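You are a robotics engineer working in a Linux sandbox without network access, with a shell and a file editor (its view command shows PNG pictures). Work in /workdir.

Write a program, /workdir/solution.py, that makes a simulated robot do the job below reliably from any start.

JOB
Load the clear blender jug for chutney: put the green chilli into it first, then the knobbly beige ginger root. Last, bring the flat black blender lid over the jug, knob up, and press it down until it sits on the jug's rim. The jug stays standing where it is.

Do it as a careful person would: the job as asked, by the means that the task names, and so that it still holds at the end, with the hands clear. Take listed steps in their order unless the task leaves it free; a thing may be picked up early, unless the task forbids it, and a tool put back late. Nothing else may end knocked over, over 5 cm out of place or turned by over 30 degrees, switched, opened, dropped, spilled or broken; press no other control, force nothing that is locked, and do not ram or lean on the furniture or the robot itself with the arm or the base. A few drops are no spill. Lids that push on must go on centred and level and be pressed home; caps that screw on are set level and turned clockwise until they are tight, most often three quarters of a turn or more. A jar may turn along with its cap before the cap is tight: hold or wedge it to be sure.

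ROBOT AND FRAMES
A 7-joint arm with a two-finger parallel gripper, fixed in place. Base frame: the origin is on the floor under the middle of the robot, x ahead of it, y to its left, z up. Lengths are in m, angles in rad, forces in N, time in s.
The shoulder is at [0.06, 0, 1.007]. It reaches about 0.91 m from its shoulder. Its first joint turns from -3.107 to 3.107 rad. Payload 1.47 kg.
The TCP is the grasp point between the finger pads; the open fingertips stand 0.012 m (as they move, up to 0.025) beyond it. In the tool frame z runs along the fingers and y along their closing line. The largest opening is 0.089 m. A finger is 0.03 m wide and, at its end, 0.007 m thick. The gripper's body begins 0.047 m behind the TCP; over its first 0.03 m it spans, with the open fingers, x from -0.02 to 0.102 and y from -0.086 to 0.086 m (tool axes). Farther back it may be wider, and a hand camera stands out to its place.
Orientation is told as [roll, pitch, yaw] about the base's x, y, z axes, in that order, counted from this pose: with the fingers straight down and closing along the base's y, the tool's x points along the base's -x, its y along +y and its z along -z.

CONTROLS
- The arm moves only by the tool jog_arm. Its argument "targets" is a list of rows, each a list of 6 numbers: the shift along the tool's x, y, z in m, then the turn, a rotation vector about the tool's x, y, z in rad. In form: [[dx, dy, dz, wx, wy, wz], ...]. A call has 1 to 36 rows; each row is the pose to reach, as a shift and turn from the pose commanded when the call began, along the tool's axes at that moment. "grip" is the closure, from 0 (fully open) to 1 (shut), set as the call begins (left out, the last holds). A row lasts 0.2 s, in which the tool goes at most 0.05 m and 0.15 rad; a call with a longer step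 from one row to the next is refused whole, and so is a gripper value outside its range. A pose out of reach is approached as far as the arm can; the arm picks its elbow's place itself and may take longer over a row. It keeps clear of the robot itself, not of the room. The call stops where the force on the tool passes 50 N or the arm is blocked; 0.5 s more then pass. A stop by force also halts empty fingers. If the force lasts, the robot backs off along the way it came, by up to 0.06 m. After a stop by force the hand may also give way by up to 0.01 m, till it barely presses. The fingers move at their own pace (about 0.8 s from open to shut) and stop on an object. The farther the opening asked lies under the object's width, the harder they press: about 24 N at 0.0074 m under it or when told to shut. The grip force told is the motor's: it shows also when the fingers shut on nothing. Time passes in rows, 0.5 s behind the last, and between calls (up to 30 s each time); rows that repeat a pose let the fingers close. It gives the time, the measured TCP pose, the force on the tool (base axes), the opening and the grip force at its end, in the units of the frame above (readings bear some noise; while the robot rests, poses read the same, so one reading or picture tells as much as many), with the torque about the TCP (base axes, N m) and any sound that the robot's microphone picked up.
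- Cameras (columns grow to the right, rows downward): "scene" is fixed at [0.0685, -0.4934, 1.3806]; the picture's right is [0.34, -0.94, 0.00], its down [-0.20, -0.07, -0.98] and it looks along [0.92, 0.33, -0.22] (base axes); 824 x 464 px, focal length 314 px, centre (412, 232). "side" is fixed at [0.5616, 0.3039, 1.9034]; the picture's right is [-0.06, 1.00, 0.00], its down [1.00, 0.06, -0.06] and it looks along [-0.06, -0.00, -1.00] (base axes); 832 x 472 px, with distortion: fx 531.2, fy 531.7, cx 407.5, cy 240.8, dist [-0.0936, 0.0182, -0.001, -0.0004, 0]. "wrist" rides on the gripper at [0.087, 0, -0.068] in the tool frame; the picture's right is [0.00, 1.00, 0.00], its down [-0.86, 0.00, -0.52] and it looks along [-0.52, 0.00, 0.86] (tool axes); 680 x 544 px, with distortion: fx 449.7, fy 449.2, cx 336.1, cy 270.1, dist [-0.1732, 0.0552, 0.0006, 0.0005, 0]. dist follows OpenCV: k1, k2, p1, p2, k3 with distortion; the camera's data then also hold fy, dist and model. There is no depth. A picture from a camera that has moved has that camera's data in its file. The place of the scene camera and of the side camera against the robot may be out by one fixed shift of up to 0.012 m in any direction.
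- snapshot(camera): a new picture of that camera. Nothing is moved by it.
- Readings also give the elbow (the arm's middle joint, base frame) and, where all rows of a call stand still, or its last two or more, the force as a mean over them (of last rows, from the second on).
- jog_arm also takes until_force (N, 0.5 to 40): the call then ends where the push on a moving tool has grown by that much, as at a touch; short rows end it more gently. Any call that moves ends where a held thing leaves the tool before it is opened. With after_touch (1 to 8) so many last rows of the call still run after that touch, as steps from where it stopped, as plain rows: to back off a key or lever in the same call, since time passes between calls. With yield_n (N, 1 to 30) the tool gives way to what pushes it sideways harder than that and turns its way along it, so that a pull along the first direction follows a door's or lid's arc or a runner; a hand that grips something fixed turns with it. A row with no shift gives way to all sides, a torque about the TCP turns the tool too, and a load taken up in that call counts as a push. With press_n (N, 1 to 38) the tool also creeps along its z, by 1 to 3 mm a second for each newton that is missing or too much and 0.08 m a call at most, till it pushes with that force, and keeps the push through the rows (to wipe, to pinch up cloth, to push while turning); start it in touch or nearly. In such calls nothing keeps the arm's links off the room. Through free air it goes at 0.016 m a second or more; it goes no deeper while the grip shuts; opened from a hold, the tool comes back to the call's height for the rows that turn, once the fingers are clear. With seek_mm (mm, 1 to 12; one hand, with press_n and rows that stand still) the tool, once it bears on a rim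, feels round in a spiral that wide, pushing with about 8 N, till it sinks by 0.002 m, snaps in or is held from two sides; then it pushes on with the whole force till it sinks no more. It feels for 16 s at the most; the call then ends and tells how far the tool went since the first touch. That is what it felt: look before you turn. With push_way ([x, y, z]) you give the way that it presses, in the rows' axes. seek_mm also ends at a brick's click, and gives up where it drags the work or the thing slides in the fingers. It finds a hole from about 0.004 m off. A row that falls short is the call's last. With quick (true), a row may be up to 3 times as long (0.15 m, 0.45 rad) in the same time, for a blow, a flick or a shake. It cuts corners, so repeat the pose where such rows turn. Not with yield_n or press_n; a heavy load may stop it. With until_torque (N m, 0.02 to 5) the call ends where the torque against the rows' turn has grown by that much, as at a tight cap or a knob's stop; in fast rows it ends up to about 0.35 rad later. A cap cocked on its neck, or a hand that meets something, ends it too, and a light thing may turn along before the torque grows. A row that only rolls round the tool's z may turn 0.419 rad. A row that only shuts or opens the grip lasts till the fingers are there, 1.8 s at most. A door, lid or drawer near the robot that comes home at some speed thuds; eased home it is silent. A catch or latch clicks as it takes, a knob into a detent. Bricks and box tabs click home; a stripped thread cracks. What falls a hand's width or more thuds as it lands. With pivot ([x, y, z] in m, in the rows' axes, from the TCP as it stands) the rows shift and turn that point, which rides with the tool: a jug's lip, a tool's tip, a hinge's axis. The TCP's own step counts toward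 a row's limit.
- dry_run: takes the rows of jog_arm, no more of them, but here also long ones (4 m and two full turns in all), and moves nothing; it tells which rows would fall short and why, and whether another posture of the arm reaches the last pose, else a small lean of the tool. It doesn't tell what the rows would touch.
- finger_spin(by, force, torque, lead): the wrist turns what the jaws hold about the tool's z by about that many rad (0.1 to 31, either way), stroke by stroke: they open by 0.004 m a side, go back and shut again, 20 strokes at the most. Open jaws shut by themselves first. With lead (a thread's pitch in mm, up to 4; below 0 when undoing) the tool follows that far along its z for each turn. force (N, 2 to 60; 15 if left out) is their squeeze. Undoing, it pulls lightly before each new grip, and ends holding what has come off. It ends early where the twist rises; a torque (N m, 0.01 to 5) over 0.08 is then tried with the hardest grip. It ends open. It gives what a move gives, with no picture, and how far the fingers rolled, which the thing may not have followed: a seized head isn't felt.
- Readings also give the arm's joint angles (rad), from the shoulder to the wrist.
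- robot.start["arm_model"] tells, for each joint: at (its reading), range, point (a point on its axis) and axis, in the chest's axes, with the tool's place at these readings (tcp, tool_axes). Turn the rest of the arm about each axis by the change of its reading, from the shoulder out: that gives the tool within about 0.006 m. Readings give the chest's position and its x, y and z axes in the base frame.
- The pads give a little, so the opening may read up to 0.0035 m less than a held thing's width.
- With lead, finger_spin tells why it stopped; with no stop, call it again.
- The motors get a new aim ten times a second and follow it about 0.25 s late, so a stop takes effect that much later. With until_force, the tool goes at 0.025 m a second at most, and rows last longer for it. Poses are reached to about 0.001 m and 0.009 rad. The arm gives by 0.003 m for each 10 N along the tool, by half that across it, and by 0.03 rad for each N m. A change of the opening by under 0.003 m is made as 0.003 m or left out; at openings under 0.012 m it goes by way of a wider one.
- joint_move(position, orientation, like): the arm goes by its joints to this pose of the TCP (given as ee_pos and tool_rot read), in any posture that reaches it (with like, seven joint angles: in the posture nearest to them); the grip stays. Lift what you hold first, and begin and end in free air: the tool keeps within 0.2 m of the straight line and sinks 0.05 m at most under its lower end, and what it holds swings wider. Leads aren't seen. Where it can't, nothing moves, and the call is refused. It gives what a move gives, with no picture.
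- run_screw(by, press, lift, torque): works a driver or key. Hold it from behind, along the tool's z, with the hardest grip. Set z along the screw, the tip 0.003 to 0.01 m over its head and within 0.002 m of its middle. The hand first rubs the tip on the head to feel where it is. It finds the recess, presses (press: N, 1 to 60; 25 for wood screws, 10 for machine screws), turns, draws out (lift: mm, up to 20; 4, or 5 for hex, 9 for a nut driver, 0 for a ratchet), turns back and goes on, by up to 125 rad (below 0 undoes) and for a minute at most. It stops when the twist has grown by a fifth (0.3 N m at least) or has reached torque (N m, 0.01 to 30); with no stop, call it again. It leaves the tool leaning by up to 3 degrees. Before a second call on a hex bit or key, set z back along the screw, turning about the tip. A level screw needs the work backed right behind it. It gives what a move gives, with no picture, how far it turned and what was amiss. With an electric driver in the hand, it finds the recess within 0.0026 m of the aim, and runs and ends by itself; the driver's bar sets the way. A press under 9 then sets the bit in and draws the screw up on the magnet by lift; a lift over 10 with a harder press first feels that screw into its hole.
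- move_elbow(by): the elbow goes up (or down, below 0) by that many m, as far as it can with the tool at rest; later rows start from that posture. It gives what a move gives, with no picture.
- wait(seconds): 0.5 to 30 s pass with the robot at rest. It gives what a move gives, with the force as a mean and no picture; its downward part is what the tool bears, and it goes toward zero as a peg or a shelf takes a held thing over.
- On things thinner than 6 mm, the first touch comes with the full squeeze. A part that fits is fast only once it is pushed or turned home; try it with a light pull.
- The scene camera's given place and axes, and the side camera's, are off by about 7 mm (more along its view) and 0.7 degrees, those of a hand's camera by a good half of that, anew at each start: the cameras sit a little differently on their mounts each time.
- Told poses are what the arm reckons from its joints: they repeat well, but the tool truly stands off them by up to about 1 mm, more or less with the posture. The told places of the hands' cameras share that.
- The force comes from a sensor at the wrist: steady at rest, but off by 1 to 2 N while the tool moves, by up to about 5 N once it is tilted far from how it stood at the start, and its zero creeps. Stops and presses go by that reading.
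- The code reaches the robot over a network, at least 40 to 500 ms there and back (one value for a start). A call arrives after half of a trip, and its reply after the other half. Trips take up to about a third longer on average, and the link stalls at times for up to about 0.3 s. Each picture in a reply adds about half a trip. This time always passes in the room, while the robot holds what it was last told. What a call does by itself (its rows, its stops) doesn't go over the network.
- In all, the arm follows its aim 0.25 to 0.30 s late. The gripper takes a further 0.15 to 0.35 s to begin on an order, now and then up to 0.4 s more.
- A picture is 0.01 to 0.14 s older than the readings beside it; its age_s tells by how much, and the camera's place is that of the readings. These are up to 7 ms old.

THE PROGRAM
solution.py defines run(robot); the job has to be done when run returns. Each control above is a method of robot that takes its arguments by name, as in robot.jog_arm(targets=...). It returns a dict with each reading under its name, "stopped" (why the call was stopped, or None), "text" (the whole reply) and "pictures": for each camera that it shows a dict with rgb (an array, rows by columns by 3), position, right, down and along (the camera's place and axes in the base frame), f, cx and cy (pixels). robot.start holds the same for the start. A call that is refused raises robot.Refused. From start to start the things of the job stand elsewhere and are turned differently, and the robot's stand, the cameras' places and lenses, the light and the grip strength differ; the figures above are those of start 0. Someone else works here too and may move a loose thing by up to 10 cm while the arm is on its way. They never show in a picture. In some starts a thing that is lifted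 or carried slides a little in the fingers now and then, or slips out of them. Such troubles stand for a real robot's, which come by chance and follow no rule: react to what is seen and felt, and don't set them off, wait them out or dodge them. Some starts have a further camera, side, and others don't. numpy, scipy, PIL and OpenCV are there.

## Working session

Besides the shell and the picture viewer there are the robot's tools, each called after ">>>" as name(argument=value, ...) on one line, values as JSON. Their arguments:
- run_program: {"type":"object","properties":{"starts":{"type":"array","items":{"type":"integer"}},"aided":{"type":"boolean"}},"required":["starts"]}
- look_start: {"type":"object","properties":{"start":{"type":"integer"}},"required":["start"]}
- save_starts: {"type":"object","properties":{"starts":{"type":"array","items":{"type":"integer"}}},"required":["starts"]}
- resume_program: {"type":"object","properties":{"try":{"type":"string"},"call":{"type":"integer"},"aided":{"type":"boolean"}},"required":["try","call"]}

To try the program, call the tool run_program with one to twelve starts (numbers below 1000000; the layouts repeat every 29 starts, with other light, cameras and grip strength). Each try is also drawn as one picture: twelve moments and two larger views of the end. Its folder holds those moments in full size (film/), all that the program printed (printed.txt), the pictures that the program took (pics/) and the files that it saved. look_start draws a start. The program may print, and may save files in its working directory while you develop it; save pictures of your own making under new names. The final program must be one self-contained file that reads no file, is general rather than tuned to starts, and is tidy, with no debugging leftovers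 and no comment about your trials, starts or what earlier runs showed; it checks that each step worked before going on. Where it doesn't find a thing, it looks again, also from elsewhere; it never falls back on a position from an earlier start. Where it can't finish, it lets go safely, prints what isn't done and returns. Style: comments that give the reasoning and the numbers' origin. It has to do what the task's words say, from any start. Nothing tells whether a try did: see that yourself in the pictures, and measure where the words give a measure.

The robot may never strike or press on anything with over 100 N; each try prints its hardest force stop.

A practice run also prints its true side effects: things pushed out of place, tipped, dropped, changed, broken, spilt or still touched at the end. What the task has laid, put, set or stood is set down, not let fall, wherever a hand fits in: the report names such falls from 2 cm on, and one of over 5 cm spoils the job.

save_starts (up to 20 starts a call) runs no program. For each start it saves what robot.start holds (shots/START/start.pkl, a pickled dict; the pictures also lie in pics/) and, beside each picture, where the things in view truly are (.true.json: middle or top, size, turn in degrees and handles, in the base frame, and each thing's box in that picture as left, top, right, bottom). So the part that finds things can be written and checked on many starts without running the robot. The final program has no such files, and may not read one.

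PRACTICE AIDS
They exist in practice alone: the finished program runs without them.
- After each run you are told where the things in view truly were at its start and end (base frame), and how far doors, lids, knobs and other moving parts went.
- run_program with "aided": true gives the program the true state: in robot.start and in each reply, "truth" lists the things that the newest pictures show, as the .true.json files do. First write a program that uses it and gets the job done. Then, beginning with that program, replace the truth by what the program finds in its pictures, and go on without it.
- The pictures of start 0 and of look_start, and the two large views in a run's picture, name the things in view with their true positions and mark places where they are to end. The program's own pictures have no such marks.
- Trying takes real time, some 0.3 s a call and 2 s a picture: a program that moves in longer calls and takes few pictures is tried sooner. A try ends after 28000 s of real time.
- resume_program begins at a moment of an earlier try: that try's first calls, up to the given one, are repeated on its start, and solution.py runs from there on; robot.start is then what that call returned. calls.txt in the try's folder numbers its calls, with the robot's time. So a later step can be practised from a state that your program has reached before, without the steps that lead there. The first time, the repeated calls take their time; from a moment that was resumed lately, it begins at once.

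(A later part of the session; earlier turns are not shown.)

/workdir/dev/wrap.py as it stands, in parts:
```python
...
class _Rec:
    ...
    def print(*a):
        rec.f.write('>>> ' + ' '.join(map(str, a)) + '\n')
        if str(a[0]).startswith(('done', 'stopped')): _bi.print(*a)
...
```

>>> run_program(starts=[0,1,2,3,7,13,15,28], aided=true)

```text
start 0: the program ran to its end; ended at 665 s after 441 calls; force stops 0; side effects: none; picture: runs/011_start0/film.png
truly, at the start (base frame, m): chilli middle [0.745, 0.221, 0.81], turned -31.0 degrees; blender jug middle [0.626, 0.379, 0.903], turned -45.0 degrees; ginger root middle [0.441, 0.494, 0.814], turned 120.0 degrees; blender lid middle [0.651, 0.137, 0.819], turned 133.0 degrees
truly, at the end (base frame, m): chilli middle [0.594, 0.41, 0.853], turned 69.0 degrees; blender jug middle [0.626, 0.379, 0.903], turned -45.0 degrees; ginger root middle [0.616, 0.387, 0.848], turned 44.0 degrees; blender lid middle [0.651, 0.137, 0.819], turned 133.0 degrees; tongs middle [0.806, 0.347, 0.815], turned -42.0 degrees
truly, parts that move: right burner knob turns from 0 (shut) to 170 (open) degrees: 0 at the start, 0 to 0 on the way, 0 at the end; top right drawers drawer slides from 0 (shut) to 475 (open) mm: 0 at the start, 0 to 0 on the way, 0 at the end; spice rack drawer slides from 0 (shut) to 70 (open) mm: 0 at the start, 0 to 0 on the way, 0 at the end; right pot cupboard door turns from 0 (shut) to 108 (open) degrees: 0 at the start, 0 to 0 on the way, 0 at the end; middle burner knob turns from 0 (shut) to 170 (open) degrees: 0 at the start, 0 to 0 on the way, 0 at the end; left pot cupboard door turns from 0 (shut) to 108 (open) degrees: 0 at the start, 0 to 0 on the way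, 0 at the end
stopped, because the lid couldn't be seated on the jug; not done: press the lid onto the jug

start 1: the program ran to its end; ended at 200 s after 109 calls; force stops 0; side effects: none; picture: runs/011_start1/film.png
truly, at the start (base frame, m): chilli middle [0.471, 0.412, 0.81], turned 110.0 degrees; blender jug middle [0.626, 0.308, 0.903], turned -45.0 degrees; ginger root middle [0.209, 0.479, 0.814], turned -54.0 degrees; blender lid middle [0.74, 0.07, 0.819], turned 136.0 degrees
truly, at the end (base frame, m): chilli middle [0.621, 0.331, 0.854], turned 65.0 degrees; blender jug middle [0.626, 0.308, 0.903], turned -45.0 degrees; ginger root middle [0.605, 0.314, 0.858], turned 167.0 degrees; blender lid middle [0.609, 0.326, 1.012], turned 161.0 degrees; right burner knob middle [0.645, 0.54, 0.881], turned to 0.0 degrees (shut 0.0, open 170.0); tongs middle [0.806, 0.276, 0.815], turned -42.0 degrees; oil spoon middle [0.788, 0.364, 0.807], turned 127.0 degrees
truly, parts that move: right burner knob turns from 0 (shut) to 170 (open) degrees: 0 at the start, 0 to 0 on the way, 0 at the end; middle burner knob turns from 0 (shut) to 170 (open) degrees: 0 at the start, 0 to 0 on the way, 0 at the end; left pot cupboard door turns from 0 (shut) to 108 (open) degrees: 0 at the start, 0 to 0 on the way, 0 at the end; left burner knob turns from 0 (shut) to 170 (open) degrees: 0 at the start, 0 to 0 on the way, 0 at the end; top right drawers drawer slides from 0 (shut) to 475 (open) mm: 0 at the start, 0 to 0 on the way, 0 at the end; second right drawers drawer slides from 0 (shut) to 475 (open) mm: 0 at the start, 0 to 0 on the way, 0 at the end; right pot cupboard door turns from 0 (shut) to 108 (open) degrees: 0 at the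 start, 0 to 0 on the way, 0 at the end
done: the chilli and the ginger are in the jug and its lid is on

start 2: the program ran to its end; ended at 169 s after 97 calls; force stops 0; side effects: none; picture: runs/011_start2/film.png
truly, at the start (base frame, m): chilli middle [0.565, 0.204, 0.81], turned -151.0 degrees; blender jug middle [0.563, 0.395, 0.903], turned -47.0 degrees; ginger root middle [0.3, 0.508, 0.814], turned -71.0 degrees; blender lid middle [0.713, 0.141, 0.819], turned -160.0 degrees
truly, at the end (base frame, m): chilli middle [0.553, 0.419, 0.85], turned -125.0 degrees; blender jug middle [0.563, 0.395, 0.903], turned -47.0 degrees; ginger root middle [0.538, 0.416, 0.856], turned -164.0 degrees; blender lid middle [0.545, 0.413, 1.012], turned -132.0 degrees; right burner knob middle [0.645, 0.611, 0.881], turned to 0.0 degrees (shut 0.0, open 170.0)
truly, parts that move: right burner knob turns from 0 (shut) to 170 (open) degrees: 0 at the start, 0 to 0 on the way, 0 at the end; right pot cupboard door turns from 0 (shut) to 108 (open) degrees: 0 at the start, 0 to 0 on the way, 0 at the end; middle burner knob turns from 0 (shut) to 170 (open) degrees: 0 at the start, 0 to 0 on the way, 0 at the end; left burner knob turns from 0 (shut) to 170 (open) degrees: 0 at the start, 0 to 0 on the way, 0 at the end; left pot cupboard door turns from 0 (shut) to 108 (open) degrees: 0 at the start, 0 to 0 on the way, 0 at the end; top right drawers drawer slides from 0 (shut) to 475 (open) mm: 0 at the start, 0 to 0 on the way, 0 at the end; second right drawers drawer slides from 0 (shut) to 475 (open) mm: 0 at the start, 0 to 0 on the way, 0 at the end
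done: the chilli and the ginger are in the jug and its lid is on

start 3: the program ran to its end; ended at 157 s after 88 calls; force stops 0; side effects: chilli broken; picture: runs/011_start3/film.png
truly, at the start (base frame, m): chilli middle [0.619, 0.282, 0.81], turned 143.0 degrees; blender jug middle [0.447, 0.398, 0.903], turned 133.0 degrees; ginger root middle [0.314, 0.58, 0.814], turned 141.0 degrees; blender lid middle [0.633, 0.117, 0.819], turned -48.0 degrees
truly, at the end (base frame, m): chilli middle [0.475, 0.382, 0.851], turned -143.0 degrees; blender jug middle [0.447, 0.398, 0.903], turned 133.0 degrees; ginger root middle [0.453, 0.36, 0.858], turned -24.0 degrees; blender lid middle [0.463, 0.379, 1.012], turned -16.0 degrees; right burner knob middle [0.574, 0.54, 0.881], turned to 0.0 degrees (shut 0.0, open 170.0)
truly, parts that move: right burner knob turns from 0 (shut) to 170 (open) degrees: 0 at the start, 0 to 0 on the way, 0 at the end; middle burner knob turns from 0 (shut) to 170 (open) degrees: 0 at the start, 0 to 0 on the way, 0 at the end; spice rack drawer slides from 0 (shut) to 70 (open) mm: 0 at the start, 0 to 0 on the way, 0 at the end; left burner knob turns from 0 (shut) to 170 (open) degrees: 0 at the start, 0 to 0 on the way, 0 at the end; top right drawers drawer slides from 0 (shut) to 475 (open) mm: 0 at the start, 0 to 0 on the way, 0 at the end; right pot cupboard door turns from 0 (shut) to 108 (open) degrees: 0 at the start, 0 to 0 on the way, 0 at the end
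done: the chilli and the ginger are in the jug and its lid is on

start 7: the program ran to its end; ended at 182 s after 112 calls; force stops 0; side effects: none; picture: runs/011_start7/film.png
truly, at the start (base frame, m): chilli middle [0.462, 0.26, 0.81], turned 139.0 degrees; blender jug middle [0.59, 0.343, 0.903], turned -45.0 degrees; ginger root middle [0.35, 0.649, 0.814], turned -160.0 degrees; blender lid middle [0.667, 0.083, 0.819], turned 165.0 degrees
truly, at the end (base frame, m): chilli middle [0.587, 0.352, 0.852], turned -159.0 degrees; blender jug middle [0.59, 0.343, 0.903], turned -45.0 degrees; ginger root middle [0.35, 0.649, 0.814], turned -160.0 degrees; blender lid middle [0.667, 0.083, 0.819], turned 165.0 degrees; middle burner knob middle [0.446, 0.739, 0.881], turned to 0.0 degrees (shut 0.0, open 170.0); dinner plate middle [0.508, 0.758, 0.922], turned -45.0 degrees; left burner knob middle [0.286, 0.899, 0.881], turned to 0.0 degrees (shut 0.0, open 170.0); right burner knob middle [0.61, 0.575, 0.881], turned to 0.0 degrees (shut 0.0, open 170.0); drip tray middle [0.417, 1.037, 0.905], turned -25.0 degrees; burner head middle [0.417, 1.037, 0.913], turned -45.0 degrees; low pan support middle [0.417, 1.037, 0.925], turned 2.0 degrees; square trivet middle [0.622, 0.921, 0.945], turned -48.0 degrees; drip tray middle [0.633, 0.926, 0.905], turned -25.0 degrees; burner head middle [0.633, 0.926, 0.913], turned -45.0 degrees; tall pan support middle [0.633, 0.926, 0.927], turned -2.0 degrees; drip tray middle [0.743, 0.711, 0.905], turned -25.0 degrees
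truly, parts that move: right burner knob turns from 0 (shut) to 170 (open) degrees: 0 at the start, 0 to 0 on the way, 0 at the end; middle burner knob turns from 0 (shut) to 170 (open) degrees: 0 at the start, 0 to 0 on the way, 0 at the end; left pot cupboard door turns from 0 (shut) to 108 (open) degrees: 0 at the start, 0 to 0 on the way, 0 at the end; right pot cupboard door turns from 0 (shut) to 108 (open) degrees: 0 at the start, 0 to 0 on the way, 0 at the end; left burner knob turns from 0 (shut) to 170 (open) degrees: 0 at the start, 0 to 0 on the way, 0 at the end
stopped, because the ginger couldn't be put into the jug; not done: put the ginger into the jug, press the lid onto the jug

start 13: the program ran to its end; ended at 213 s after 108 calls; force stops 0; side effects: none; picture: runs/011_start13/film.png
truly, at the start (base frame, m): chilli middle [0.711, 0.275, 0.81], turned -33.0 degrees; blender jug middle [0.555, 0.379, 0.903], turned -45.0 degrees; ginger root middle [0.224, 0.663, 0.814], turned 170.0 degrees; blender lid middle [0.68, 0.089, 0.819], turned 68.0 degrees
truly, at the end (base frame, m): chilli middle [0.708, 0.267, 0.808], turned -35.0 degrees; blender jug middle [0.545, 0.377, 0.903], turned -44.0 degrees; ginger root middle [0.224, 0.663, 0.814], turned 170.0 degrees; blender lid middle [0.68, 0.089, 0.819], turned 68.0 degrees; tongs middle [0.709, 0.33, 0.815], turned -21.0 degrees; oil spoon middle [0.718, 0.435, 0.807], turned 127.0 degrees; wooden spatula middle [0.799, 0.525, 0.869], turned -133.0 degrees; oil jar middle [0.873, 0.501, 0.874], turned -27.0 degrees; steel oil bowl middle [0.78, 0.546, 0.831], turned -45.0 degrees; lid middle [0.873, 0.501, 0.94], turned -27.0 degrees; steel pan lid middle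 [0.976, 0.128, 0.832], turned -45.0 degrees; salt jar middle [0.954, 0.512, 0.86], turned -45.0 degrees; lid middle [0.954, 0.512, 0.913], turned -45.0 degrees; spice rack drawer middle [0.994, 0.46, 0.824], slid to 0.0 (shut 0.0, open 0.07); spice rack middle [1.005, 0.45, 0.951], turned -45.0 degrees; right burner knob middle [0.574, 0.611, 0.881], turned to 0.0 degrees (shut 0.0, open 170.0)
truly, parts that move: right burner knob turns from 0 (shut) to 170 (open) degrees: 0 at the start, 0 to 0 on the way, 0 at the end; spice rack drawer slides from 0 (shut) to 70 (open) mm: 0 at the start, 0 to 0 on the way, 0 at the end; top right drawers drawer slides from 0 (shut) to 475 (open) mm: 0 at the start, 0 to 0 on the way, 0 at the end
stopped, because the chilli couldn't be put into the jug; not done: put the chilli into the jug, put the ginger into the jug, press the lid onto the jug

start 15: the program ran to its end; ended at 263 s after 111 calls; force stops 0; side effects: none; picture: runs/011_start15/film.png
truly, at the start (base frame, m): chilli middle [0.558, 0.237, 0.81], turned 141.0 degrees; blender jug middle [0.626, 0.308, 0.903], turned -45.0 degrees; ginger root middle [0.377, 0.503, 0.814], turned -86.0 degrees; blender lid middle [0.725, 0.07, 0.819], turned -9.0 degrees
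truly, at the end (base frame, m): chilli middle [0.57, 0.25, 0.807], turned 132.0 degrees; blender jug middle [0.626, 0.308, 0.903], turned -45.0 degrees; ginger root middle [0.377, 0.503, 0.814], turned -86.0 degrees; blender lid middle [0.725, 0.07, 0.819], turned -9.0 degrees; tongs middle [0.806, 0.276, 0.815], turned -42.0 degrees; oil spoon middle [0.788, 0.364, 0.807], turned 127.0 degrees; right burner knob middle [0.645, 0.54, 0.881], turned to 0.0 degrees (shut 0.0, open 170.0); wooden spatula middle [0.87, 0.455, 0.869], turned -133.0 degrees; steel oil bowl middle [0.851, 0.476, 0.831], turned -45.0 degrees; oil jar middle [0.943, 0.431, 0.874], turned -27.0 degrees; right pot cupboard door middle [0.603, 0.088, 0.458], turned to 0.0 degrees (shut 0.0, open 108.0); lid middle [0.943, 0.431, 0.94], turned -27.0 degrees
truly, parts that move: right burner knob turns from 0 (shut) to 170 (open) degrees: 0 at the start, 0 to 0 on the way, 0 at the end; middle burner knob turns from 0 (shut) to 170 (open) degrees: 0 at the start, 0 to 0 on the way, 0 at the end; right pot cupboard door turns from 0 (shut) to 108 (open) degrees: 0 at the start, 0 to 0 on the way, 0 at the end; left pot cupboard door turns from 0 (shut) to 108 (open) degrees: 0 at the start, 0 to 0 on the way, 0 at the end
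stopped, because the chilli couldn't be put into the jug; not done: put the chilli into the jug, put the ginger into the jug, press the lid onto the jug

start 28: the program ran to its end; ended at 186 s after 96 calls; force stops 0; side effects: none; picture: runs/011_start28/film.png
truly, at the start (base frame, m): chilli middle [0.762, 0.163, 0.81], turned 145.0 degrees; blender jug middle [0.59, 0.272, 0.903], turned -45.0 degrees; ginger root middle [0.368, 0.464, 0.814], turned 115.0 degrees; blender lid middle [0.735, -0.033, 0.819], turned 5.0 degrees
truly, at the end (base frame, m): chilli middle [0.762, 0.163, 0.81], turned 145.0 degrees; blender jug middle [0.59, 0.272, 0.903], turned -45.0 degrees; ginger root middle [0.368, 0.464, 0.814], turned 115.0 degrees; blender lid middle [0.735, -0.033, 0.819], turned 5.0 degrees; tongs middle [0.771, 0.241, 0.815], turned -42.0 degrees; oil spoon middle [0.753, 0.329, 0.807], turned 127.0 degrees; wooden spatula middle [0.835, 0.419, 0.869], turned -133.0 degrees; oil jar middle [0.908, 0.395, 0.874], turned -27.0 degrees; lid middle [0.908, 0.395, 0.94], turned -27.0 degrees; steel oil bowl middle [0.816, 0.44, 0.831], turned -45.0 degrees; steel pan lid middle [1.011, 0.022, 0.832], turned -45.0 degrees; spice rack drawer middle [1.029, 0.354, 0.824], slid to 0.0 (shut 0.0, open 0.07); salt jar middle [0.989, 0.406, 0.86], turned -45.0 degrees; lid middle [0.989, 0.406, 0.913], turned -45.0 degrees; spice rack middle [1.04, 0.344, 0.951], turned -45.0 degrees; right burner knob middle [0.61, 0.505, 0.881], turned to 0.0 degrees (shut 0.0, open 170.0)
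truly, parts that move: right burner knob turns from 0 (shut) to 170 (open) degrees: 0 at the start, 0 to 0 on the way, 0 at the end; middle burner knob turns from 0 (shut) to 170 (open) degrees: 0 at the start, 0 to 0 on the way, 0 at the end; spice rack drawer slides from 0 (shut) to 70 (open) mm: 0 at the start, 0 to 0 on the way, 0 at the end; top right drawers drawer slides from 0 (shut) to 475 (open) mm: 0 at the start, 0 to 0 on the way, 0 at the end
stopped, because the chilli couldn't be put into the jug; not done: put the chilli into the jug, put the ginger into the jug, press the lid onto the jug
```

```bash
cd /workdir; for s in 0 1 2 3 7 13 15 28; do echo "== $s"; grep '>>>' runs/011_start$s/log.txt | cut -c1-150 | head -40; done
```

```text
== 0
>>> held 0.7790697674418605
>>> the chilli is in the jug
>>> held 0.9739884393063584
>>> the ginger is in the jug
>>> the jug isn't where it was
>>> the jug isn't where it was
>>> the jug isn't where it was
>>> the jug isn't where it was
>>> the lid doesn't show from above
>>> looking for the lid
>>> the jug isn't where it was
>>> the jug isn't where it was
>>> the jug isn't where it was
>>> the jug isn't where it was
>>> the lid doesn't show from above
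>>> looking for the lid
>>> the jug isn't where it was
>>> the jug isn't where it was
>>> the jug isn't where it was
>>> the jug isn't where it was
>>> the lid doesn't show from above
>>> looking for the lid
>>> the jug isn't where it was
>>> the jug isn't where it was
>>> the jug isn't where it was
>>> the jug isn't where it was
>>> the lid doesn't show from above
>>> looking for the lid
>>> the jug isn't where it was
>>> the jug isn't where it was
>>> the jug isn't where it was
>>> the jug isn't where it was
>>> the lid doesn't show from above
>>> looking for the lid
>>> the jug isn't where it was
>>> the jug isn't where it was
>>> the jug isn't where it was
>>> the jug isn't where it was
>>> the lid doesn't show from above
>>> looking for the lid
== 1
>>> held 0.7317073170731707
>>> the chilli is in the jug
>>> the ginger isn't where it was
>>> held 0.9655172413793104
>>> the ginger is in the jug
>>> lid touch True -0.0026911056168646974
>>> held lid [0.7408 0.0695 0.8026] [-0.013 -0.01   1.   ] 0.76 [-0.0094  0.0003  0.0468]
>>> held lid [0.6081 0.324  1.0152] [0.005 0.026 1.   ] 0.75 [-0.0105  0.001   0.048 ]
>>> lid stop True [-2.90318835e-05 -4.94630702e-04  8.24263348e-04]
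>>> pressed [ 0.00077097 -0.00039463  0.00032426] [-3.6, -1.3, 14.3]
>>> lid on jug [0.0021 0.001  0.0001] [ 0.002 -0.04   0.999] 0.74
>>> lid touch False -0.003130179079551265
>>> the fingers didn't come down beside the lid's knob
>>> lid on jug [0.002  0.0007 0.0007] [ 0.006 -0.036  0.999] 0.74
>>> the lid sits on the jug's rim
>>> done: the chilli and the ginger are in the jug and its lid is on
== 2
>>> held 0.5882352941176471
>>> the chilli is in the jug
>>> the ginger isn't where it was
>>> held 0.9846625766871165
>>> the ginger is in the jug
>>> lid touch True -0.0019010702729350681
>>> held lid [0.7143 0.1406 0.8022] [0.003 0.013 1.   ] 0.78 [-0.0096  0.0005  0.0481]
>>> held lid [0.5463 0.4133 1.0173] [ 0.027 -0.013  1.   ] 0.77 [-0.0092  0.0004  0.0474]
>>> lid stop True [ 2.91109796e-07 -5.25994560e-05  3.49775511e-03]
>>> pressed [ 0.00030029 -0.0003526   0.00239776] [-2.8, -2.5, 14.9]
>>> the arm fell short of a pose
>>> lid on jug [0.0001 0.0005 0.0017] [ 0.008 -0.029  1.   ] 0.74
>>> the lid sits on the jug's rim
>>> done: the chilli and the ginger are in the jug and its lid is on
== 3
>>> held 0.703125
>>> the chilli is in the jug
>>> held 0.9907407407407407
>>> the ginger is in the jug
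>>> lid touch True -0.0024368160523201565
>>> held lid [0.6326 0.1137 0.8007] [0.001 0.01  1.   ] 0.8 [-0.0035  0.001   0.0485]
>>> held lid [0.4645 0.3793 1.0183] [ 0.012 -0.014  1.   ] 0.79 [-0.0025 -0.      0.0477]
>>> lid stop True [-0.00011017  0.00041943  0.00192901]
>>> pressed [2.89834894e-04 1.94299876e-05 1.42901112e-03] [-1.8, -1.5, 14.0]
>>> lid on jug [-0.0007  0.0001  0.0008] [ 0.021 -0.009  1.   ] 0.75
>>> the lid sits on the jug's rim
>>> done: the chilli and the ginger are in the jug and its lid is on
== 7
>>> held 0.6627906976744186
>>> the chilli is in the jug
>>> the fingers didn't come down on both sides of the ginger
>>> the fingers didn't come down on both sides of the ginger
>>> the fingers didn't come down on both sides of the ginger
>>> the fingers didn't come down on both sides of the ginger
>>> the fingers didn't come down on both sides of the ginger
>>> the fingers didn't come down on both sides of the ginger
>>> the fingers didn't come down on both sides of the ginger
>>> the fingers didn't come down on both sides of the ginger
>>> stopped, because the ginger couldn't be put into the jug; not done: put the ginger into the jug, press the lid onto the jug
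== 13
>>> the fingers didn't close on the chilli
>>> the fingers didn't come down on both sides of the chilli
>>> the load slipped out of the fingers
>>> the fingers didn't close on the chilli
>>> the fingers didn't close on the chilli
>>> the fingers didn't close on the chilli
>>> the fingers didn't close on the chilli
>>> the fingers didn't come down on both sides of the chilli
>>> stopped, because the chilli couldn't be put into the jug; not done: put the chilli into the jug, put the ginger into the jug, press the lid onto t
== 15
>>> the fingers didn't close on the chilli
>>> the fingers didn't close on the chilli
>>> the fingers didn't close on the chilli
>>> the fingers didn't close on the chilli
>>> the fingers didn't close on the chilli
>>> the fingers didn't close on the chilli
>>> the fingers didn't close on the chilli
>>> the fingers didn't come down on both sides of the chilli
>>> stopped, because the chilli couldn't be put into the jug; not done: put the chilli into the jug, put the ginger into the jug, press the lid onto t
== 28
>>> the fingers didn't come down on both sides of the chilli
>>> the fingers didn't close on the chilli
>>> the fingers didn't come down on both sides of the chilli
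>>> the fingers didn't come down on both sides of the chilli
>>> the fingers didn't come down on both sides of the chilli
>>> the fingers didn't come down on both sides of the chilli
>>> the fingers didn't come down on both sides of the chilli
>>> the fingers didn't come down on both sides of the chilli
>>> stopped, because the chilli couldn't be put into the jug; not done: put the chilli into the jug, put the ginger into the jug, press the lid onto t
```

```bash
cd /workdir; sed -n 18,75p runs/011_start3/log.txt | cut -c1-220
```

```text
18 jog_ {'targets': 1,'grip': 0.0} 42.0 [0.3511,0.4066,1.1418] [-0.002,0.098,-0.693] F[0.2,-0.1,0.0] gap 0.0888 q[1.4,0.1,-0.6,1.4,0.2,1.6,-1.6]   
19 jog_ {'targets': 20} 46.7 [0.5776,0.2608,1.099] [-0.002,0.485,-2.676] F[0.3,-0.1,-0.4] gap 0.0888 q[1.1,-0.0,-0.7,1.9,-0.0,0.8,0.0]   
20 snap   chi[0.619,0.282,0.81]/143.0/0 jug[0.447,0.398,0.903]/133.0/0 gin[0.314,0.58,0.814]/141.0/0 lid[0.633,0.117,0.819]/-48.0/0
21 dry_ {'targets': 7} every row is in reach 
22 jog_ {'targets': 1,'grip': 0.5459833776532772} 49.8 [0.5776,0.2609,1.0991] [-0.002,0.485,-2.674] F[-0.1,0.1,0.1] gap 0.0407 q[1.1,-0.0,-0.7,1.9,-0.0,0.8,0.0]   
23 jog_ {'targets': 14} 53.3 [0.6167,0.2807,0.8774] [0.006,-0.004,2.485] F[-0.1,-0.5,-0.1] gap 0.0407 q[0.9,0.7,-0.6,1.4,0.4,1.1,0.9]   
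24 snap   chi[0.619,0.282,0.81]/143.0/0 jug[0.447,0.398,0.903]/133.0/0 gin[0.314,0.58,0.814]/141.0/0 lid[0.633,0.117,0.819]/-48.0/0
25 jog_ {'targets': 17,'until_force': 3.5} 57.6 [0.6169,0.2804,0.8275] [-0.003,0.005,2.485] F[-0.3,-0.2,0.1] gap 0.0407 q[0.9,0.7,-0.6,1.5,0.4,1.0,0.9]   
26 snap   chi[0.619,0.282,0.81]/143.0/0 jug[0.447,0.398,0.903]/133.0/0 gin[0.314,0.58,0.814]/141.0/0 lid[0.633,0.117,0.819]/-48.0/0
27 jog_ {'targets': 1,'grip': 1.0} 59.2 [0.6169,0.2803,0.8276] [-0.003,0.005,2.485] F[-0.1,-0.2,0.1] gap 0.0132 q[0.9,0.7,-0.6,1.5,0.4,1.0,0.9]   
28 jog_ {'targets': 3} 60.5 [0.6165,0.2813,0.8777] [0.002,-0.002,2.485] F[-0.2,-0.5,0.3] gap 0.0128 q[0.9,0.7,-0.6,1.4,0.4,1.1,0.9]   
29 dry_ {'targets': 11} every row is in reach 
30 jog_ {'targets': 36} 68.7 [0.4551,0.3661,1.0784] [0.005,0.756,-2.388] F[0.1,-0.5,0.0] gap 0.0128 q[1.4,-0.3,-0.6,2.3,-0.5,0.4,0.3]   
31 jog_ {'targets': 1} 69.5 [0.4559,0.3654,1.0802] [-0.008,0.754,-2.391] F[0.3,-0.8,-0.1] gap 0.0128 q[1.4,-0.3,-0.7,2.3,-0.5,0.4,0.3]   
32 jog_ {'targets': 2} 70.6 [0.4543,0.3665,1.0792] [0.003,0.756,-2.389] F[-0.2,-0.4,-0.2] gap 0.0128 q[1.4,-0.3,-0.6,2.3,-0.5,0.4,0.3]   
33 snap   chi[0.463,0.377,1.067]/-135.0/43 jug[0.447,0.398,0.903]/133.0/0 gin[0.314,0.58,0.814]/141.0/0 lid[0.633,0.117,0.819]/-48.0/0
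34 snap   chi[0.463,0.377,1.067]/-135.0/43 jug[0.447,0.398,0.903]/133.0/0 gin[0.314,0.58,0.814]/141.0/0 lid[0.633,0.117,0.819]/-48.0/0
>>> held 0.703125
35 jog_ {'targets': 21,'until_force': 3.5} 75.9 [0.4551,0.3665,0.9979] [0.003,0.756,-2.391] F[0.4,-0.7,-0.2] gap 0.0128 q[1.3,-0.2,-0.7,2.4,-0.5,0.1,0.4]   
36 jog_ {'targets': 1,'grip': 0.6764044943820224} 77.2 [0.455,0.3665,0.9979] [0.003,0.756,-2.389] F[0.2,-0.6,-0.1] gap 0.0283 q[1.3,-0.2,-0.7,2.4,-0.5,0.1,0.4]   
37 jog_ {'targets': 4} 78.6 [0.4548,0.3659,1.0793] [0.003,0.756,-2.389] F[0.6,-0.7,0.2] gap 0.0283 q[1.4,-0.3,-0.7,2.3,-0.5,0.4,0.4]   
38 jog_ {'targets': 1,'grip': 0.0} 80.1 [0.4549,0.3658,1.0791] [-0.004,0.754,-2.388] F[0.3,-0.4,0.1] gap 0.0888 q[1.4,-0.3,-0.7,2.3,-0.5,0.4,0.3]   
39 jog_ {'targets': 4} 81.6 [0.4307,0.3464,1.1389] [0.005,0.489,-2.388] F[0.4,-0.7,0.2] gap 0.0888 q[1.5,-0.3,-0.6,2.0,-0.3,0.9,0.2]   
40 snap   chi[0.478,0.379,0.85]/-142.0/145 jug[0.447,0.398,0.903]/133.0/0 gin[0.314,0.58,0.814]/141.0/0 lid[0.633,0.117,0.819]/-48.0/0
>>> the chilli is in the jug
41 jog_ {'targets': 1,'grip': 0.0} 82.7 [0.4308,0.3464,1.1387] [0.007,0.489,-2.388] F[0.3,-0.6,0.0] gap 0.0888 q[1.5,-0.3,-0.6,2.0,-0.3,0.9,0.2]   
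42 jog_ {'targets': 8} 85.0 [0.2927,0.54,1.1006] [-0.005,0.485,-1.981] F[0.5,-0.4,0.2] gap 0.0888 q[1.7,0.0,-0.5,1.8,0.0,0.8,-0.0]   
43 snap   chi[0.478,0.379,0.85]/-142.0/145 jug[0.447,0.398,0.903]/133.0/0 gin[0.314,0.58,0.814]/141.0/0 lid[0.633,0.117,0.819]/-48.0/0
44 dry_ {'targets': 8} every row is in reach 
45 jog_ {'targets': 1,'grip': 0.009892214662991727} 86.3 [0.2929,0.5396,1.1007] [-0.005,0.485,-1.983] F[0.4,-0.1,0.1] gap 0.0888 q[1.7,0.0,-0.5,1.8,0.0,0.8,-0.0]   
46 jog_ {'targets': 17} 90.4 [0.3111,0.5804,0.8717] [0.0,-0.002,-0.53] F[-0.3,-0.1,0.0] gap 0.0888 q[1.4,0.7,-0.4,1.4,0.3,1.1,-1.6]   
47 snap   chi[0.478,0.379,0.85]/-142.0/145 jug[0.447,0.398,0.903]/133.0/0 gin[0.314,0.58,0.814]/141.0/0 lid[0.633,0.117,0.819]/-48.0/0
48 jog_ {'targets': 17,'until_force': 3.5} 94.7 [0.3104,0.5817,0.8217] [0.0,0.0,-0.539] F[-0.5,-0.2,0.2] gap 0.0888 q[1.4,0.7,-0.3,1.5,0.3,1.0,-1.6]   
49 snap   chi[0.478,0.379,0.85]/-142.0/145 jug[0.447,0.398,0.903]/133.0/0 gin[0.314,0.58,0.814]/141.0/0 lid[0.633,0.117,0.819]/-48.0/0
50 jog_ {'targets': 1,'grip': 1.0} 96.9 [0.3105,0.5817,0.8221] [0.002,-0.002,-0.539] F[-0.6,-0.7,2.6] gap 0.0659 q[1.4,0.7,-0.3,1.5,0.3,1.0,-1.6]   
51 jog_ {'targets': 3} 98.2 [0.3123,0.5802,0.8709] [-0.002,0.007,-0.539] F[-0.3,-0.4,-0.4] gap 0.0659 q[1.4,0.7,-0.4,1.4,0.3,1.1,-1.6]   
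52 dry_ {'targets': 11} every row is in reach 
53 jog_ {'targets': 36} 106.3 [0.4693,0.3755,1.0583] [0.009,0.345,-2.381] F[0.0,-0.1,-0.4] gap 0.0655 q[1.4,-0.0,-0.6,1.9,-0.0,0.9,-0.0]   
54 jog_ {'targets': 1} 107.2 [0.4687,0.3728,1.0583] [-0.003,0.351,-2.393] F[-0.2,-0.2,-0.7] gap 0.0655 q[1.4,-0.0,-0.6,1.9,-0.0,0.9,-0.0]   
55 snap   chi[0.478,0.379,0.85]/-142.0/145 jug[0.447,0.398,0.903]/133.0/0 gin[0.466,0.373,1.049]/30.0/21 lid[0.633,0.117,0.819]/-48.0/0
56 snap   chi[0.478,0.379,0.85]/-142.0/145 jug[0.447,0.398,0.903]/133.0/0 gin[0.466,0.373,1.049]/30.0/21 lid[0.633,0.117,0.819]/-48.0/0
>>> held 0.9907407407407407
57 jog_ {'targets': 13,'until_force': 3.5} 110.9 [0.4691,0.3737,1.0108] [-0.002,0.351,-2.393] F[0.1,-0.2,-0.5] gap 0.0655 q[1.4,0.0,-0.6,2.0,0.0,0.8,-0.0]   
58 jog_ {'targets': 1,'grip': 0.07977528089887631} 112.2 [0.4691,0.3737,1.0109] [0.0,0.343,-2.391] F[-0.2,-0.2,0.3] gap 0.0819 q[1.4,0.0,-0.6,2.0,0.0,0.8,-0.0]  thud 
59 jog_ {'targets': 3} 113.4 [0.468,0.3735,1.0582] [-0.002,0.349,-2.384] F[-0.2,0.0,-0.5] gap 0.0819 q[1.4,-0.0,-0.6,1.9,-0.0,0.9,-0.0]   
60 jog_ {'targets': 1,'grip': 0.0} 114.7 [0.4681,0.3735,1.0581] [-0.002,0.349,-2.384] F[-0.3,0.0,-0.4] gap 0.0888 q[1.4,-0.0,-0.6,1.9,-0.0,0.9,-0.0]   
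61 jog_ {'targets': 4} 116.2 [0.4315,0.3467,1.1392] [-0.005,0.487,-2.396] F[0.1,0.1,0.0] gap 0.0888 q[1.4,-0.3,-0.6,2.0,-0.3,0.9,0.2]   
62 snap   chi[0.475,0.382,0.851]/-143.0/139 jug[0.447,0.398,0.903]/133.0/0 gin[0.453,0.36,0.858]/-24.0/63 lid[0.633,0.117,0.819]/-48.0/0
>>> the ginger is in the jug
63 jog_ {'targets': 9} 119.0 [0.587,0.1068,1.1005] [0.005,0.485,-2.941] F[-0.1,-0.3,0.2] gap 0.0888 q[1.2,-0.3,-0.9,2.0,-0.3,0.8,0.2]   
64 snap   chi[0.475,0.382,0.851]/-143.0/139 jug[0.447,0.398,0.903]/133.0/0 gin[0.453,0.36,0.858]/-24.0/63 lid[0.633,0.117,0.819]/-48.0/0
65 dry_ {'targets': 4} every row is in reach 
66 jog_ {'targets': 1,'grip': 0.2359550561797752} 121.0 [0.587,0.1068,1.1005] [0.005,0.485,-2.939] F[0.1,0.0,-0.1] gap 0.068 q[1.2,-0.3,-0.9,2.0,-0.3,0.8,0.2]   
67 jog_ {'targets': 7} 123.0 [0.632,0.1157,0.9016] [-0.005,0.1,-2.937] F[0.1,0.2,0.1] gap 0.068 q[0.9,0.5,-0.9,1.8,0.5,1.0,-0.3]   
68 snap   chi[0.475,0.382,0.851]/-143.0/139 jug[0.447,0.398,0.903]/133.0/0 gin[0.453,0.36,0.858]/-24.0/63 lid[0.633,0.117,0.819]/-48.0/0
69 jog_ {'targets': 2} 124.3 [0.6316,0.1145,0.8669] [0.007,0.099,-2.946] F[0.0,-0.2,0.0] gap 0.068 q[0.9,0.6,-0.8,1.8,0.5,0.9,-0.3]   
70 jog_ {'targets': 17,'until_force': 3.5} 128.7 [0.6311,0.1145,0.845] [0.0,0.099,-2.947] F[-0.2,0.1,1.0] gap 0.068 q[0.9,0.6,-0.8,1.8,0.6,0.9,-0.4] stopped in row 17: the force on the tool changed by as much as was aske
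>>> lid touch True -0.0024368160523201565
```

```bash
cd /workdir; cat > dev/rec.py <<'E'
import pickle,glob,sys,numpy as np
def load(d): return pickle.load(open('/workdir/runs/%s/rec.pkl'%d,'rb'))
E
python3 -c "
import sys; sys.path.insert(0,'dev')
from rec import *
r=load('011_start3')
for i in (25,26,27,29,33,35,39,57,61):
    n,kw,rep=r['log'][i]
    print(i+1,n,rep['text'][:600].replace('\n',' | '))
    print([t for t in rep.get('truth',[]) if t['name']=='chilli'])
print(r['log'][61][2].keys())
for d in ['010_start5']+['011_start%d'%s for s in (0,1,2,3,7,13,15,28)]:
    r=load(d); print(d,[(rep['finger_gap'],rep['grip_force']) for n,kw,rep in r['log'] if kw.get('grip')==1.0])
"; ls runs/011_start3; cat runs/011_start3/printed.txt
```

```text
26 snapshot taken
[{'name': 'chilli', 'centre': [0.619, 0.282, 0.81], 'size': [0.123, 0.018, 0.02], 'yaw': 143.0, 'tilt': 0, 'foot_top_z': [0.8, 0.82]}]
27 jog_arm time: 59.2 | ee_pos: [0.6169, 0.2803, 0.8276] | tool_rot: [-0.003, 0.005, 2.485] | force: [-0.1, -0.2, 0.1] | mean force: [-0.16, -0.18, 0.07] | torque: [0.03, -0.03, -0.01] | finger_gap: 0.0132 | grip_force: 28.0 | joint angles: [0.901, 0.747, -0.578, 1.504, 0.447, 1.019, 0.866] | elbow: [0.226, 0.1641, 1.192] | joints allow a turn about the tool's z of: [2.443, -4.538] | chest position: [-0.0, -0.0002, 1.0069] | chest axes: [[1.0, 0.0, 0.0], [0.0, 1.0, 0.0], [0.0, 0.0, 1.0]]
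[{'name': 'chilli', 'centre': [0.618, 0.281, 0.81], 'size': [0.123, 0.018, 0.02], 'yaw': 144.0, 'tilt': 0, 'foot_top_z': [0.8, 0.82]}]
28 jog_arm time: 60.5 | ee_pos: [0.6165, 0.2813, 0.8777] | tool_rot: [0.002, -0.002, 2.485] | force: [-0.2, -0.5, 0.3] | torque: [0.08, -0.04, -0.01] | finger_gap: 0.0128 | grip_force: 27.3 | joint angles: [0.901, 0.688, -0.595, 1.445, 0.405, 1.134, 0.894] | elbow: [0.2199, 0.1541, 1.2059] | joints allow a turn about the tool's z of: [2.443, -4.363] | chest position: [-0.0, -0.0002, 1.0069] | chest axes: [[1.0, 0.0, 0.0], [0.0, 1.0, 0.0], [0.0, 0.0, 1.0]]
[{'name': 'chilli', 'centre': [0.617, 0.282, 0.86], 'size': [0.123, 0.018, 0.02], 'yaw': 144.0, 'tilt': 1, 'foot_top_z': [0.85, 0.871]}]
30 jog_arm time: 68.7 | ee_pos: [0.4551, 0.3661, 1.0784] | tool_rot: [0.005, 0.756, -2.388] | force: [0.1, -0.5, 0.0] | torque: [0.05, 0.01, 0.04] | finger_gap: 0.0128 | grip_force: 28.0 | joint angles: [1.398, -0.314, -0.637, 2.311, -0.476, 0.354, 0.346] | elbow: [0.082, -0.0548, 1.2991] | joints allow a turn about the tool's z of: [3.665, -3.84] | chest position: [-0.0, -0.0002, 1.0069] | chest axes: [[1.0, 0.0, 0.0], [0.0, 1.0, 0.0], [0.0, 0.0, 1.0]]
[{'name': 'chilli', 'centre': [0.464, 0.376, 1.067], 'size': [0.123, 0.018, 0.02], 'yaw': -135.0, 'tilt': 43, 'foot_top_z': [1.018, 1.116]}]
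34 snapshot taken
[{'name': 'chilli', 'centre': [0.463, 0.377, 1.067], 'size': [0.123, 0.018, 0.02], 'yaw': -135.0, 'tilt': 43, 'foot_top_z': [1.018, 1.116]}]
36 jog_arm time: 77.2 | ee_pos: [0.455, 0.3665, 0.9979] | tool_rot: [0.003, 0.756, -2.389] | force: [0.2, -0.6, -0.1] | mean force: [0.28, -0.64, -0.09] | torque: [0.07, -0.01, 0.07] | finger_gap: 0.0283 | grip_force: 0.0 | joint angles: [1.346, -0.161, -0.654, 2.442, -0.49, 0.082, 0.382] | elbow: [0.09, -0.0129, 1.3029] | joints allow a turn about the tool's z of: [3.84, -4.014] | chest position: [-0.0, -0.0002, 1.0069] | chest axes: [[1.0, 0.0, 0.0], [0.0, 1.0, 0.0], [0.0, 0.0, 1.0]]
[{'name': 'chilli', 'centre': [0.478, 0.379, 0.85], 'size': [0.123, 0.018, 0.02], 'yaw': -142.0, 'tilt': 145, 'foot_top_z': [0.809, 0.892]}]
40 snapshot taken
[{'name': 'chilli', 'centre': [0.478, 0.379, 0.85], 'size': [0.123, 0.018, 0.02], 'yaw': -142.0, 'tilt': 145, 'foot_top_z': [0.809, 0.892]}]
58 jog_arm time: 112.2 | ee_pos: [0.4691, 0.3737, 1.0109] | tool_rot: [0.0, 0.343, -2.391] | force: [-0.2, -0.2, 0.3] | mean force: [-0.11, -0.15, -0.09] | torque: [0.01, -0.03, 0.0] | finger_gap: 0.0819 | grip_force: 0.1 | joint angles: [1.374, 0.023, -0.639, 2.009, 0.026, 0.771, -0.028] | elbow: [0.1, 0.042, 1.299] | joints allow a turn about the tool's z of: [2.967, -2.967] | chest position: [-0.0, -0.0002, 1.0069] | chest axes: [[1.0, 0.0, 0.0], [0.0, 1.0, 0.0], [0.0, 0.0, 1.0]] | heard: thud
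[{'name': 'chilli', 'centre': [0.475, 0.382, 0.851], 'size': [0.123, 0.018, 0.02], 'yaw': -143.0, 'tilt': 139, 'foot_top_z': [0.808, 0.893]}]
62 snapshot taken
[{'name': 'chilli', 'centre': [0.475, 0.382, 0.851], 'size': [0.123, 0.018, 0.02], 'yaw': -143.0, 'tilt': 139, 'foot_top_z': [0.808, 0.893]}]
dict_keys(['stopped', 'text', 'taken', 'truth', 'pictures'])
010_start5 [(0.0144, 28.0), (0.066, 27.9), (0.052, 27.4)]
011_start0 [(0.0148, 23.4), (0.0655, 24.0)]
011_start1 [(0.0147, 19.7), (0.0655, 19.9), (0.0513, 19.9)]
011_start2 [(0.0143, 27.9), (0.0655, 28.0), (0.0515, 28.0)]
011_start3 [(0.0132, 28.0), (0.0659, 27.3), (0.0521, 28.0)]
011_start7 [(0.0151, 21.1)]
011_start13 [(0.0, 18.5), (0.0137, 27.6), (0.0, 23.3), (0.0, 22.7), (0.0, 22.4), (0.004, 26.0)]
011_start15 [(0.0, 22.0), (0.0, 23.0), (0.0, 22.8), (0.0, 22.9), (0.0, 22.5), (0.0, 22.1), (0.0068, 27.8)]
011_start28 [(0.0, 21.7)]
calls.txt
film
film.png
log.txt
pics
printed.txt
rec.pkl
solution.py
done: the chilli and the ginger are in the jug and its lid is on
```

```bash
cd /workdir; cat > solution.py <<'E'
def run(robot):
    robot.wait(seconds=0.5)
E
sed -n 25,37p runs/011_start3/calls.txt | cut -c1-120; grep -c thud runs/011_start*/log.txt; grep thud runs/011_start*/log.txt | cut -c1-150
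```

```text
25 57.6 s jog_arm
26 57.7 s snapshot
27 59.2 s jog_arm
28 60.5 s jog_arm
29 60.8 s dry_run
30 68.7 s jog_arm
31 69.5 s jog_arm
32 70.6 s jog_arm
33 70.7 s snapshot
34 71.0 s snapshot
35 75.9 s jog_arm
36 77.2 s jog_arm
37 78.6 s jog_arm
runs/011_start0/log.txt:2
runs/011_start1/log.txt:1
runs/011_start13/log.txt:0
runs/011_start15/log.txt:0
runs/011_start2/log.txt:2
runs/011_start28/log.txt:0
runs/011_start3/log.txt:1
runs/011_start7/log.txt:1
runs/011_start0/log.txt:36 jog_ {'targets': 1,'grip': 0.6539325842696628} 80.4 [0.5978,0.3905,1.0005] [0.003,0.901,-2.512] F[0.5,0.2,-0.7] gap 0.0304 
runs/011_start0/log.txt:58 jog_ {'targets': 1,'grip': 0.08426966292134819} 117.4 [0.6098,0.3922,1.009] [-0.002,0.349,-2.517] F[0.5,0.1,-0.2] gap 0.081
runs/011_start1/log.txt:66 jog_ {'targets': 1,'grip': 0.08426966292134819} 132.8 [0.5998,0.3243,1.0117] [0.005,0.504,-2.602] F[0.3,0.0,-0.4] gap 0.081
runs/011_start2/log.txt:35 jog_ {'targets': 1,'grip': 0.6629213483146068} 73.8 [0.5353,0.3995,0.9982] [0.007,0.75,-2.435] F[-0.4,0.0,0.3] gap 0.0297 q
runs/011_start2/log.txt:67 jog_ {'targets': 1,'grip': 0.08426966292134819} 122.1 [0.5397,0.4131,1.0089] [-0.002,0.342,-2.447] F[0.0,-0.1,0.2] gap 0.08
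runs/011_start3/log.txt:58 jog_ {'targets': 1,'grip': 0.07977528089887631} 112.2 [0.4691,0.3737,1.0109] [0.0,0.343,-2.391] F[-0.2,-0.2,0.3] gap 0.0819
runs/011_start7/log.txt:36 jog_ {'targets': 1,'grip': 0.6505617977528089} 78.2 [0.5592,0.3483,0.9964] [-0.003,0.746,-2.527] F[0.4,0.4,0.3] gap 0.0307 
```

>>> resume_program(try="011_start3", call=35)

```text
start 3: the program ran to its end; ended at 77 s after 1 calls; force stops 0; side effects: chilli broken; chilli is still touched; picture: runs/012_start3/film.png
truly, at the start (base frame, m): chilli middle [0.619, 0.282, 0.81], turned 143.0 degrees; blender jug middle [0.447, 0.398, 0.903], turned 133.0 degrees; ginger root middle [0.314, 0.58, 0.814], turned 141.0 degrees; blender lid middle [0.633, 0.117, 0.819], turned -48.0 degrees
truly, at the end (base frame, m): chilli middle [0.464, 0.377, 0.986], turned -135.0 degrees; blender jug middle [0.447, 0.398, 0.903], turned 133.0 degrees; ginger root middle [0.314, 0.58, 0.814], turned 141.0 degrees; blender lid middle [0.633, 0.117, 0.819], turned -48.0 degrees; right burner knob middle [0.574, 0.54, 0.881], turned to 0.0 degrees (shut 0.0, open 170.0); oil spoon middle [0.718, 0.364, 0.807], turned 127.0 degrees; tongs middle [0.735, 0.276, 0.815], turned -42.0 degrees; dinner plate middle [0.475, 0.727, 0.922], turned -45.0 degrees; wooden spatula middle [0.799, 0.454, 0.869], turned -133.0 degrees; iron turner middle [0.754, 0.6, 0.968], turned -100.0 degrees; steel oil bowl middle [0.78, 0.476, 0.831], turned -45.0 degrees; iron dosa pan middle [0.713, 0.672, 0.954], turned -56.0 degrees; ragi dosa middle [0.712, 0.677, 0.946], its own corners [[0.626, 0.72, 0.946], [0.652, 0.6, 0.946], [0.787, 0.618, 0.946], [0.778, 0.746, 0.946]], 100% lying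 open; low pan support middle [0.708, 0.676, 0.925], turned 0.0 degrees; drip tray middle [0.708, 0.676, 0.905], turned -25.0 degrees; lid middle [0.873, 0.431, 0.94], turned -27.0 degrees
truly, parts that move: right burner knob turns from 0 (shut) to 170 (open) degrees: 0 at the start, 0 to 0 on the way, 0 at the end; middle burner knob turns from 0 (shut) to 170 (open) degrees: 0 at the start, 0 to 0 on the way, 0 at the end; spice rack drawer slides from 0 (shut) to 70 (open) mm: 0 at the start, 0 to 0 on the way, 0 at the end
```

>>> resume_program(try="011_start3", call=57)

```text
start 3: the program ran to its end; ended at 106 s after 1 calls; force stops 0; side effects: chilli broken; picture: runs/013_start3/film.png
truly, at the start (base frame, m): chilli middle [0.619, 0.282, 0.81], turned 143.0 degrees; blender jug middle [0.447, 0.398, 0.903], turned 133.0 degrees; ginger root middle [0.314, 0.58, 0.814], turned 141.0 degrees; blender lid middle [0.633, 0.117, 0.819], turned -48.0 degrees
truly, at the end (base frame, m): chilli middle [0.478, 0.379, 0.85], turned -142.0 degrees; blender jug middle [0.447, 0.398, 0.903], turned 133.0 degrees; ginger root middle [0.309, 0.575, 0.814], turned 139.0 degrees; blender lid middle [0.633, 0.117, 0.819], turned -48.0 degrees; middle burner knob middle [0.411, 0.704, 0.881], turned to 0.0 degrees (shut 0.0, open 170.0); dinner plate middle [0.475, 0.727, 0.922], turned -45.0 degrees; right burner knob middle [0.574, 0.54, 0.881], turned to 0.0 degrees (shut 0.0, open 170.0); left burner knob middle [0.251, 0.864, 0.881], turned to 0.0 degrees (shut 0.0, open 170.0); low pan support middle [0.708, 0.676, 0.925], turned 0.0 degrees; drip tray middle [0.708, 0.676, 0.905], turned -25.0 degrees; iron dosa pan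 middle [0.713, 0.672, 0.954], turned -56.0 degrees; ragi dosa middle [0.712, 0.677, 0.946], its own corners [[0.626, 0.72, 0.946], [0.652, 0.6, 0.946], [0.787, 0.618, 0.946], [0.778, 0.746, 0.946]], 100% lying open; square trivet middle [0.587, 0.885, 0.945], turned -48.0 degrees; tall pan support middle [0.597, 0.891, 0.927], turned -2.0 degrees; burner head middle [0.597, 0.891, 0.913], turned -45.0 degrees; drip tray middle [0.597, 0.891, 0.905], turned -25.0 degrees
truly, parts that move: right burner knob turns from 0 (shut) to 170 (open) degrees: 0 at the start, 0 to 0 on the way, 0 at the end; middle burner knob turns from 0 (shut) to 170 (open) degrees: 0 at the start, 0 to 0 on the way, 0 at the end; left burner knob turns from 0 (shut) to 170 (open) degrees: 0 at the start, 0 to 0 on the way, 0 at the end
```

```bash
cd /workdir; cat > solution.py <<'E'
def run(robot):
    def g(gap):
        r = robot.jog_arm(targets=[[0.0]*6]*2, grip=1-gap/0.089)
        return r['finger_gap'], r['grip_force']
    for gap in (0.020,0.019,0.018,0.017,0.0165,0.016,0.0155,0.015):
        a = g(gap)
        b = robot.wait(seconds=1.0)
        print(gap, a, b['finger_gap'], b['grip_force'])
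        g(0.03)
E
```

```text
(no output)
```

>>> resume_program(try="011_start3", call=26)

```text
start 3: the program ran to its end; ended at 96 s after 24 calls; force stops 0; side effects: none; picture: runs/014_start3/film.png
truly, at the start (base frame, m): chilli middle [0.619, 0.282, 0.81], turned 143.0 degrees; blender jug middle [0.447, 0.398, 0.903], turned 133.0 degrees; ginger root middle [0.314, 0.58, 0.814], turned 141.0 degrees; blender lid middle [0.633, 0.117, 0.819], turned -48.0 degrees
truly, at the end (base frame, m): chilli middle [0.619, 0.283, 0.807], turned 148.0 degrees; blender jug middle [0.447, 0.398, 0.903], turned 133.0 degrees; ginger root middle [0.314, 0.58, 0.814], turned 141.0 degrees; blender lid middle [0.633, 0.117, 0.819], turned -48.0 degrees; tongs middle [0.735, 0.276, 0.815], turned -42.0 degrees; oil spoon middle [0.718, 0.364, 0.807], turned 127.0 degrees; steel oil bowl middle [0.78, 0.476, 0.831], turned -45.0 degrees; wooden spatula middle [0.799, 0.454, 0.869], turned -133.0 degrees; right burner knob middle [0.574, 0.54, 0.881], turned to 0.0 degrees (shut 0.0, open 170.0); oil jar middle [0.873, 0.431, 0.874], turned -27.0 degrees; lid middle [0.873, 0.431, 0.94], turned -27.0 degrees; salt jar middle [0.954, 0.442, 0.86], turned -45.0 degrees; iron turner middle [0.754, 0.6, 0.968], turned -100.0 degrees; spice rack drawer middle [0.994, 0.389, 0.824], slid to 0.0 (shut 0.0, open 0.07); iron dosa pan middle [0.713, 0.672, 0.954], turned -56.0 degrees; steel pan lid middle [0.976, 0.057, 0.832], turned -45.0 degrees
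truly, parts that move: right burner knob turns from 0 (shut) to 170 (open) degrees: 0 at the start, 0 to 0 on the way, 0 at the end; middle burner knob turns from 0 (shut) to 170 (open) degrees: 0 at the start, 0 to 0 on the way, 0 at the end; spice rack drawer slides from 0 (shut) to 70 (open) mm: 0 at the start, 0 to 0 on the way, 0 at the end
0.02 (0.0195, 0.0) 0.0195 0.0
0.019 (0.0189, 0.0) 0.0189 0.0
0.018 (0.0176, 0.0) 0.0176 0.1
0.017 (0.0168, 0.1) 0.0168 0.1
0.0165 (0.0168, 0.1) 0.0168 0.0
0.016 (0.0155, 0.0) 0.0155 0.0
0.0155 (0.0155, 0.1) 0.0155 0.0
0.015 (0.0147, 0.0) 0.0147 0.2
```

```bash
cd /workdir; cat > solution.py <<'E'
def run(robot):
    def g(gap):
        r = robot.jog_arm(targets=[[0.0]*6]*2, grip=1-gap/0.089)
        return r['finger_gap'], r['grip_force']
    for gap in (0.015,0.0145,0.014,0.0135,0.013,0.0125,0.012,0.011,0.010):
        a = g(gap)
        b = robot.wait(seconds=1.0)
        print(gap, a, b['finger_gap'], b['grip_force'], b.get('heard'))
        g(0.02)
E
```

```text
(no output)
```

>>> resume_program(try="011_start3", call=26)

```text
start 3: the program ran to its end; ended at 99 s after 27 calls; force stops 0; side effects: none; picture: runs/015_start3/film.png
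truly, at the start (base frame, m): chilli middle [0.619, 0.282, 0.81], turned 143.0 degrees; blender jug middle [0.447, 0.398, 0.903], turned 133.0 degrees; ginger root middle [0.314, 0.58, 0.814], turned 141.0 degrees; blender lid middle [0.633, 0.117, 0.819], turned -48.0 degrees
truly, at the end (base frame, m): chilli middle [0.618, 0.281, 0.81], turned 142.0 degrees; blender jug middle [0.447, 0.398, 0.903], turned 133.0 degrees; ginger root middle [0.314, 0.58, 0.814], turned 141.0 degrees; blender lid middle [0.633, 0.117, 0.819], turned -48.0 degrees; tongs middle [0.735, 0.276, 0.815], turned -42.0 degrees; oil spoon middle [0.718, 0.364, 0.807], turned 127.0 degrees; steel oil bowl middle [0.78, 0.476, 0.831], turned -45.0 degrees; wooden spatula middle [0.799, 0.454, 0.869], turned -133.0 degrees; right burner knob middle [0.574, 0.54, 0.881], turned to 0.0 degrees (shut 0.0, open 170.0); oil jar middle [0.873, 0.431, 0.874], turned -27.0 degrees; lid middle [0.873, 0.431, 0.94], turned -27.0 degrees; salt jar middle [0.954, 0.442, 0.86], turned -45.0 degrees; iron turner middle [0.754, 0.6, 0.968], turned -100.0 degrees; spice rack drawer middle [0.994, 0.389, 0.824], slid to 0.0 (shut 0.0, open 0.07); iron dosa pan middle [0.713, 0.672, 0.954], turned -56.0 degrees; steel pan lid middle [0.976, 0.057, 0.832], turned -45.0 degrees
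truly, parts that move: right burner knob turns from 0 (shut) to 170 (open) degrees: 0 at the start, 0 to 0 on the way, 0 at the end; spice rack drawer slides from 0 (shut) to 70 (open) mm: 0 at the start, 0 to 0 on the way, 0 at the end
0.015 (0.0168, 4.1) 0.0168 4.5 None
0.0145 (0.0164, 5.3) 0.0164 4.7 None
0.014 (0.0164, 7.7) 0.0164 7.3 None
0.0135 (0.0164, 7.7) 0.0164 7.3 None
0.013 (0.0164, 9.9) 0.0164 10.3 None
0.0125 (0.016, 12.6) 0.016 12.6 None
0.012 (0.016, 13.0) 0.016 13.1 None
0.011 (0.016, 16.8) 0.016 17.0 None
0.01 (0.0155, 15.7) 0.0155 15.9 None
```

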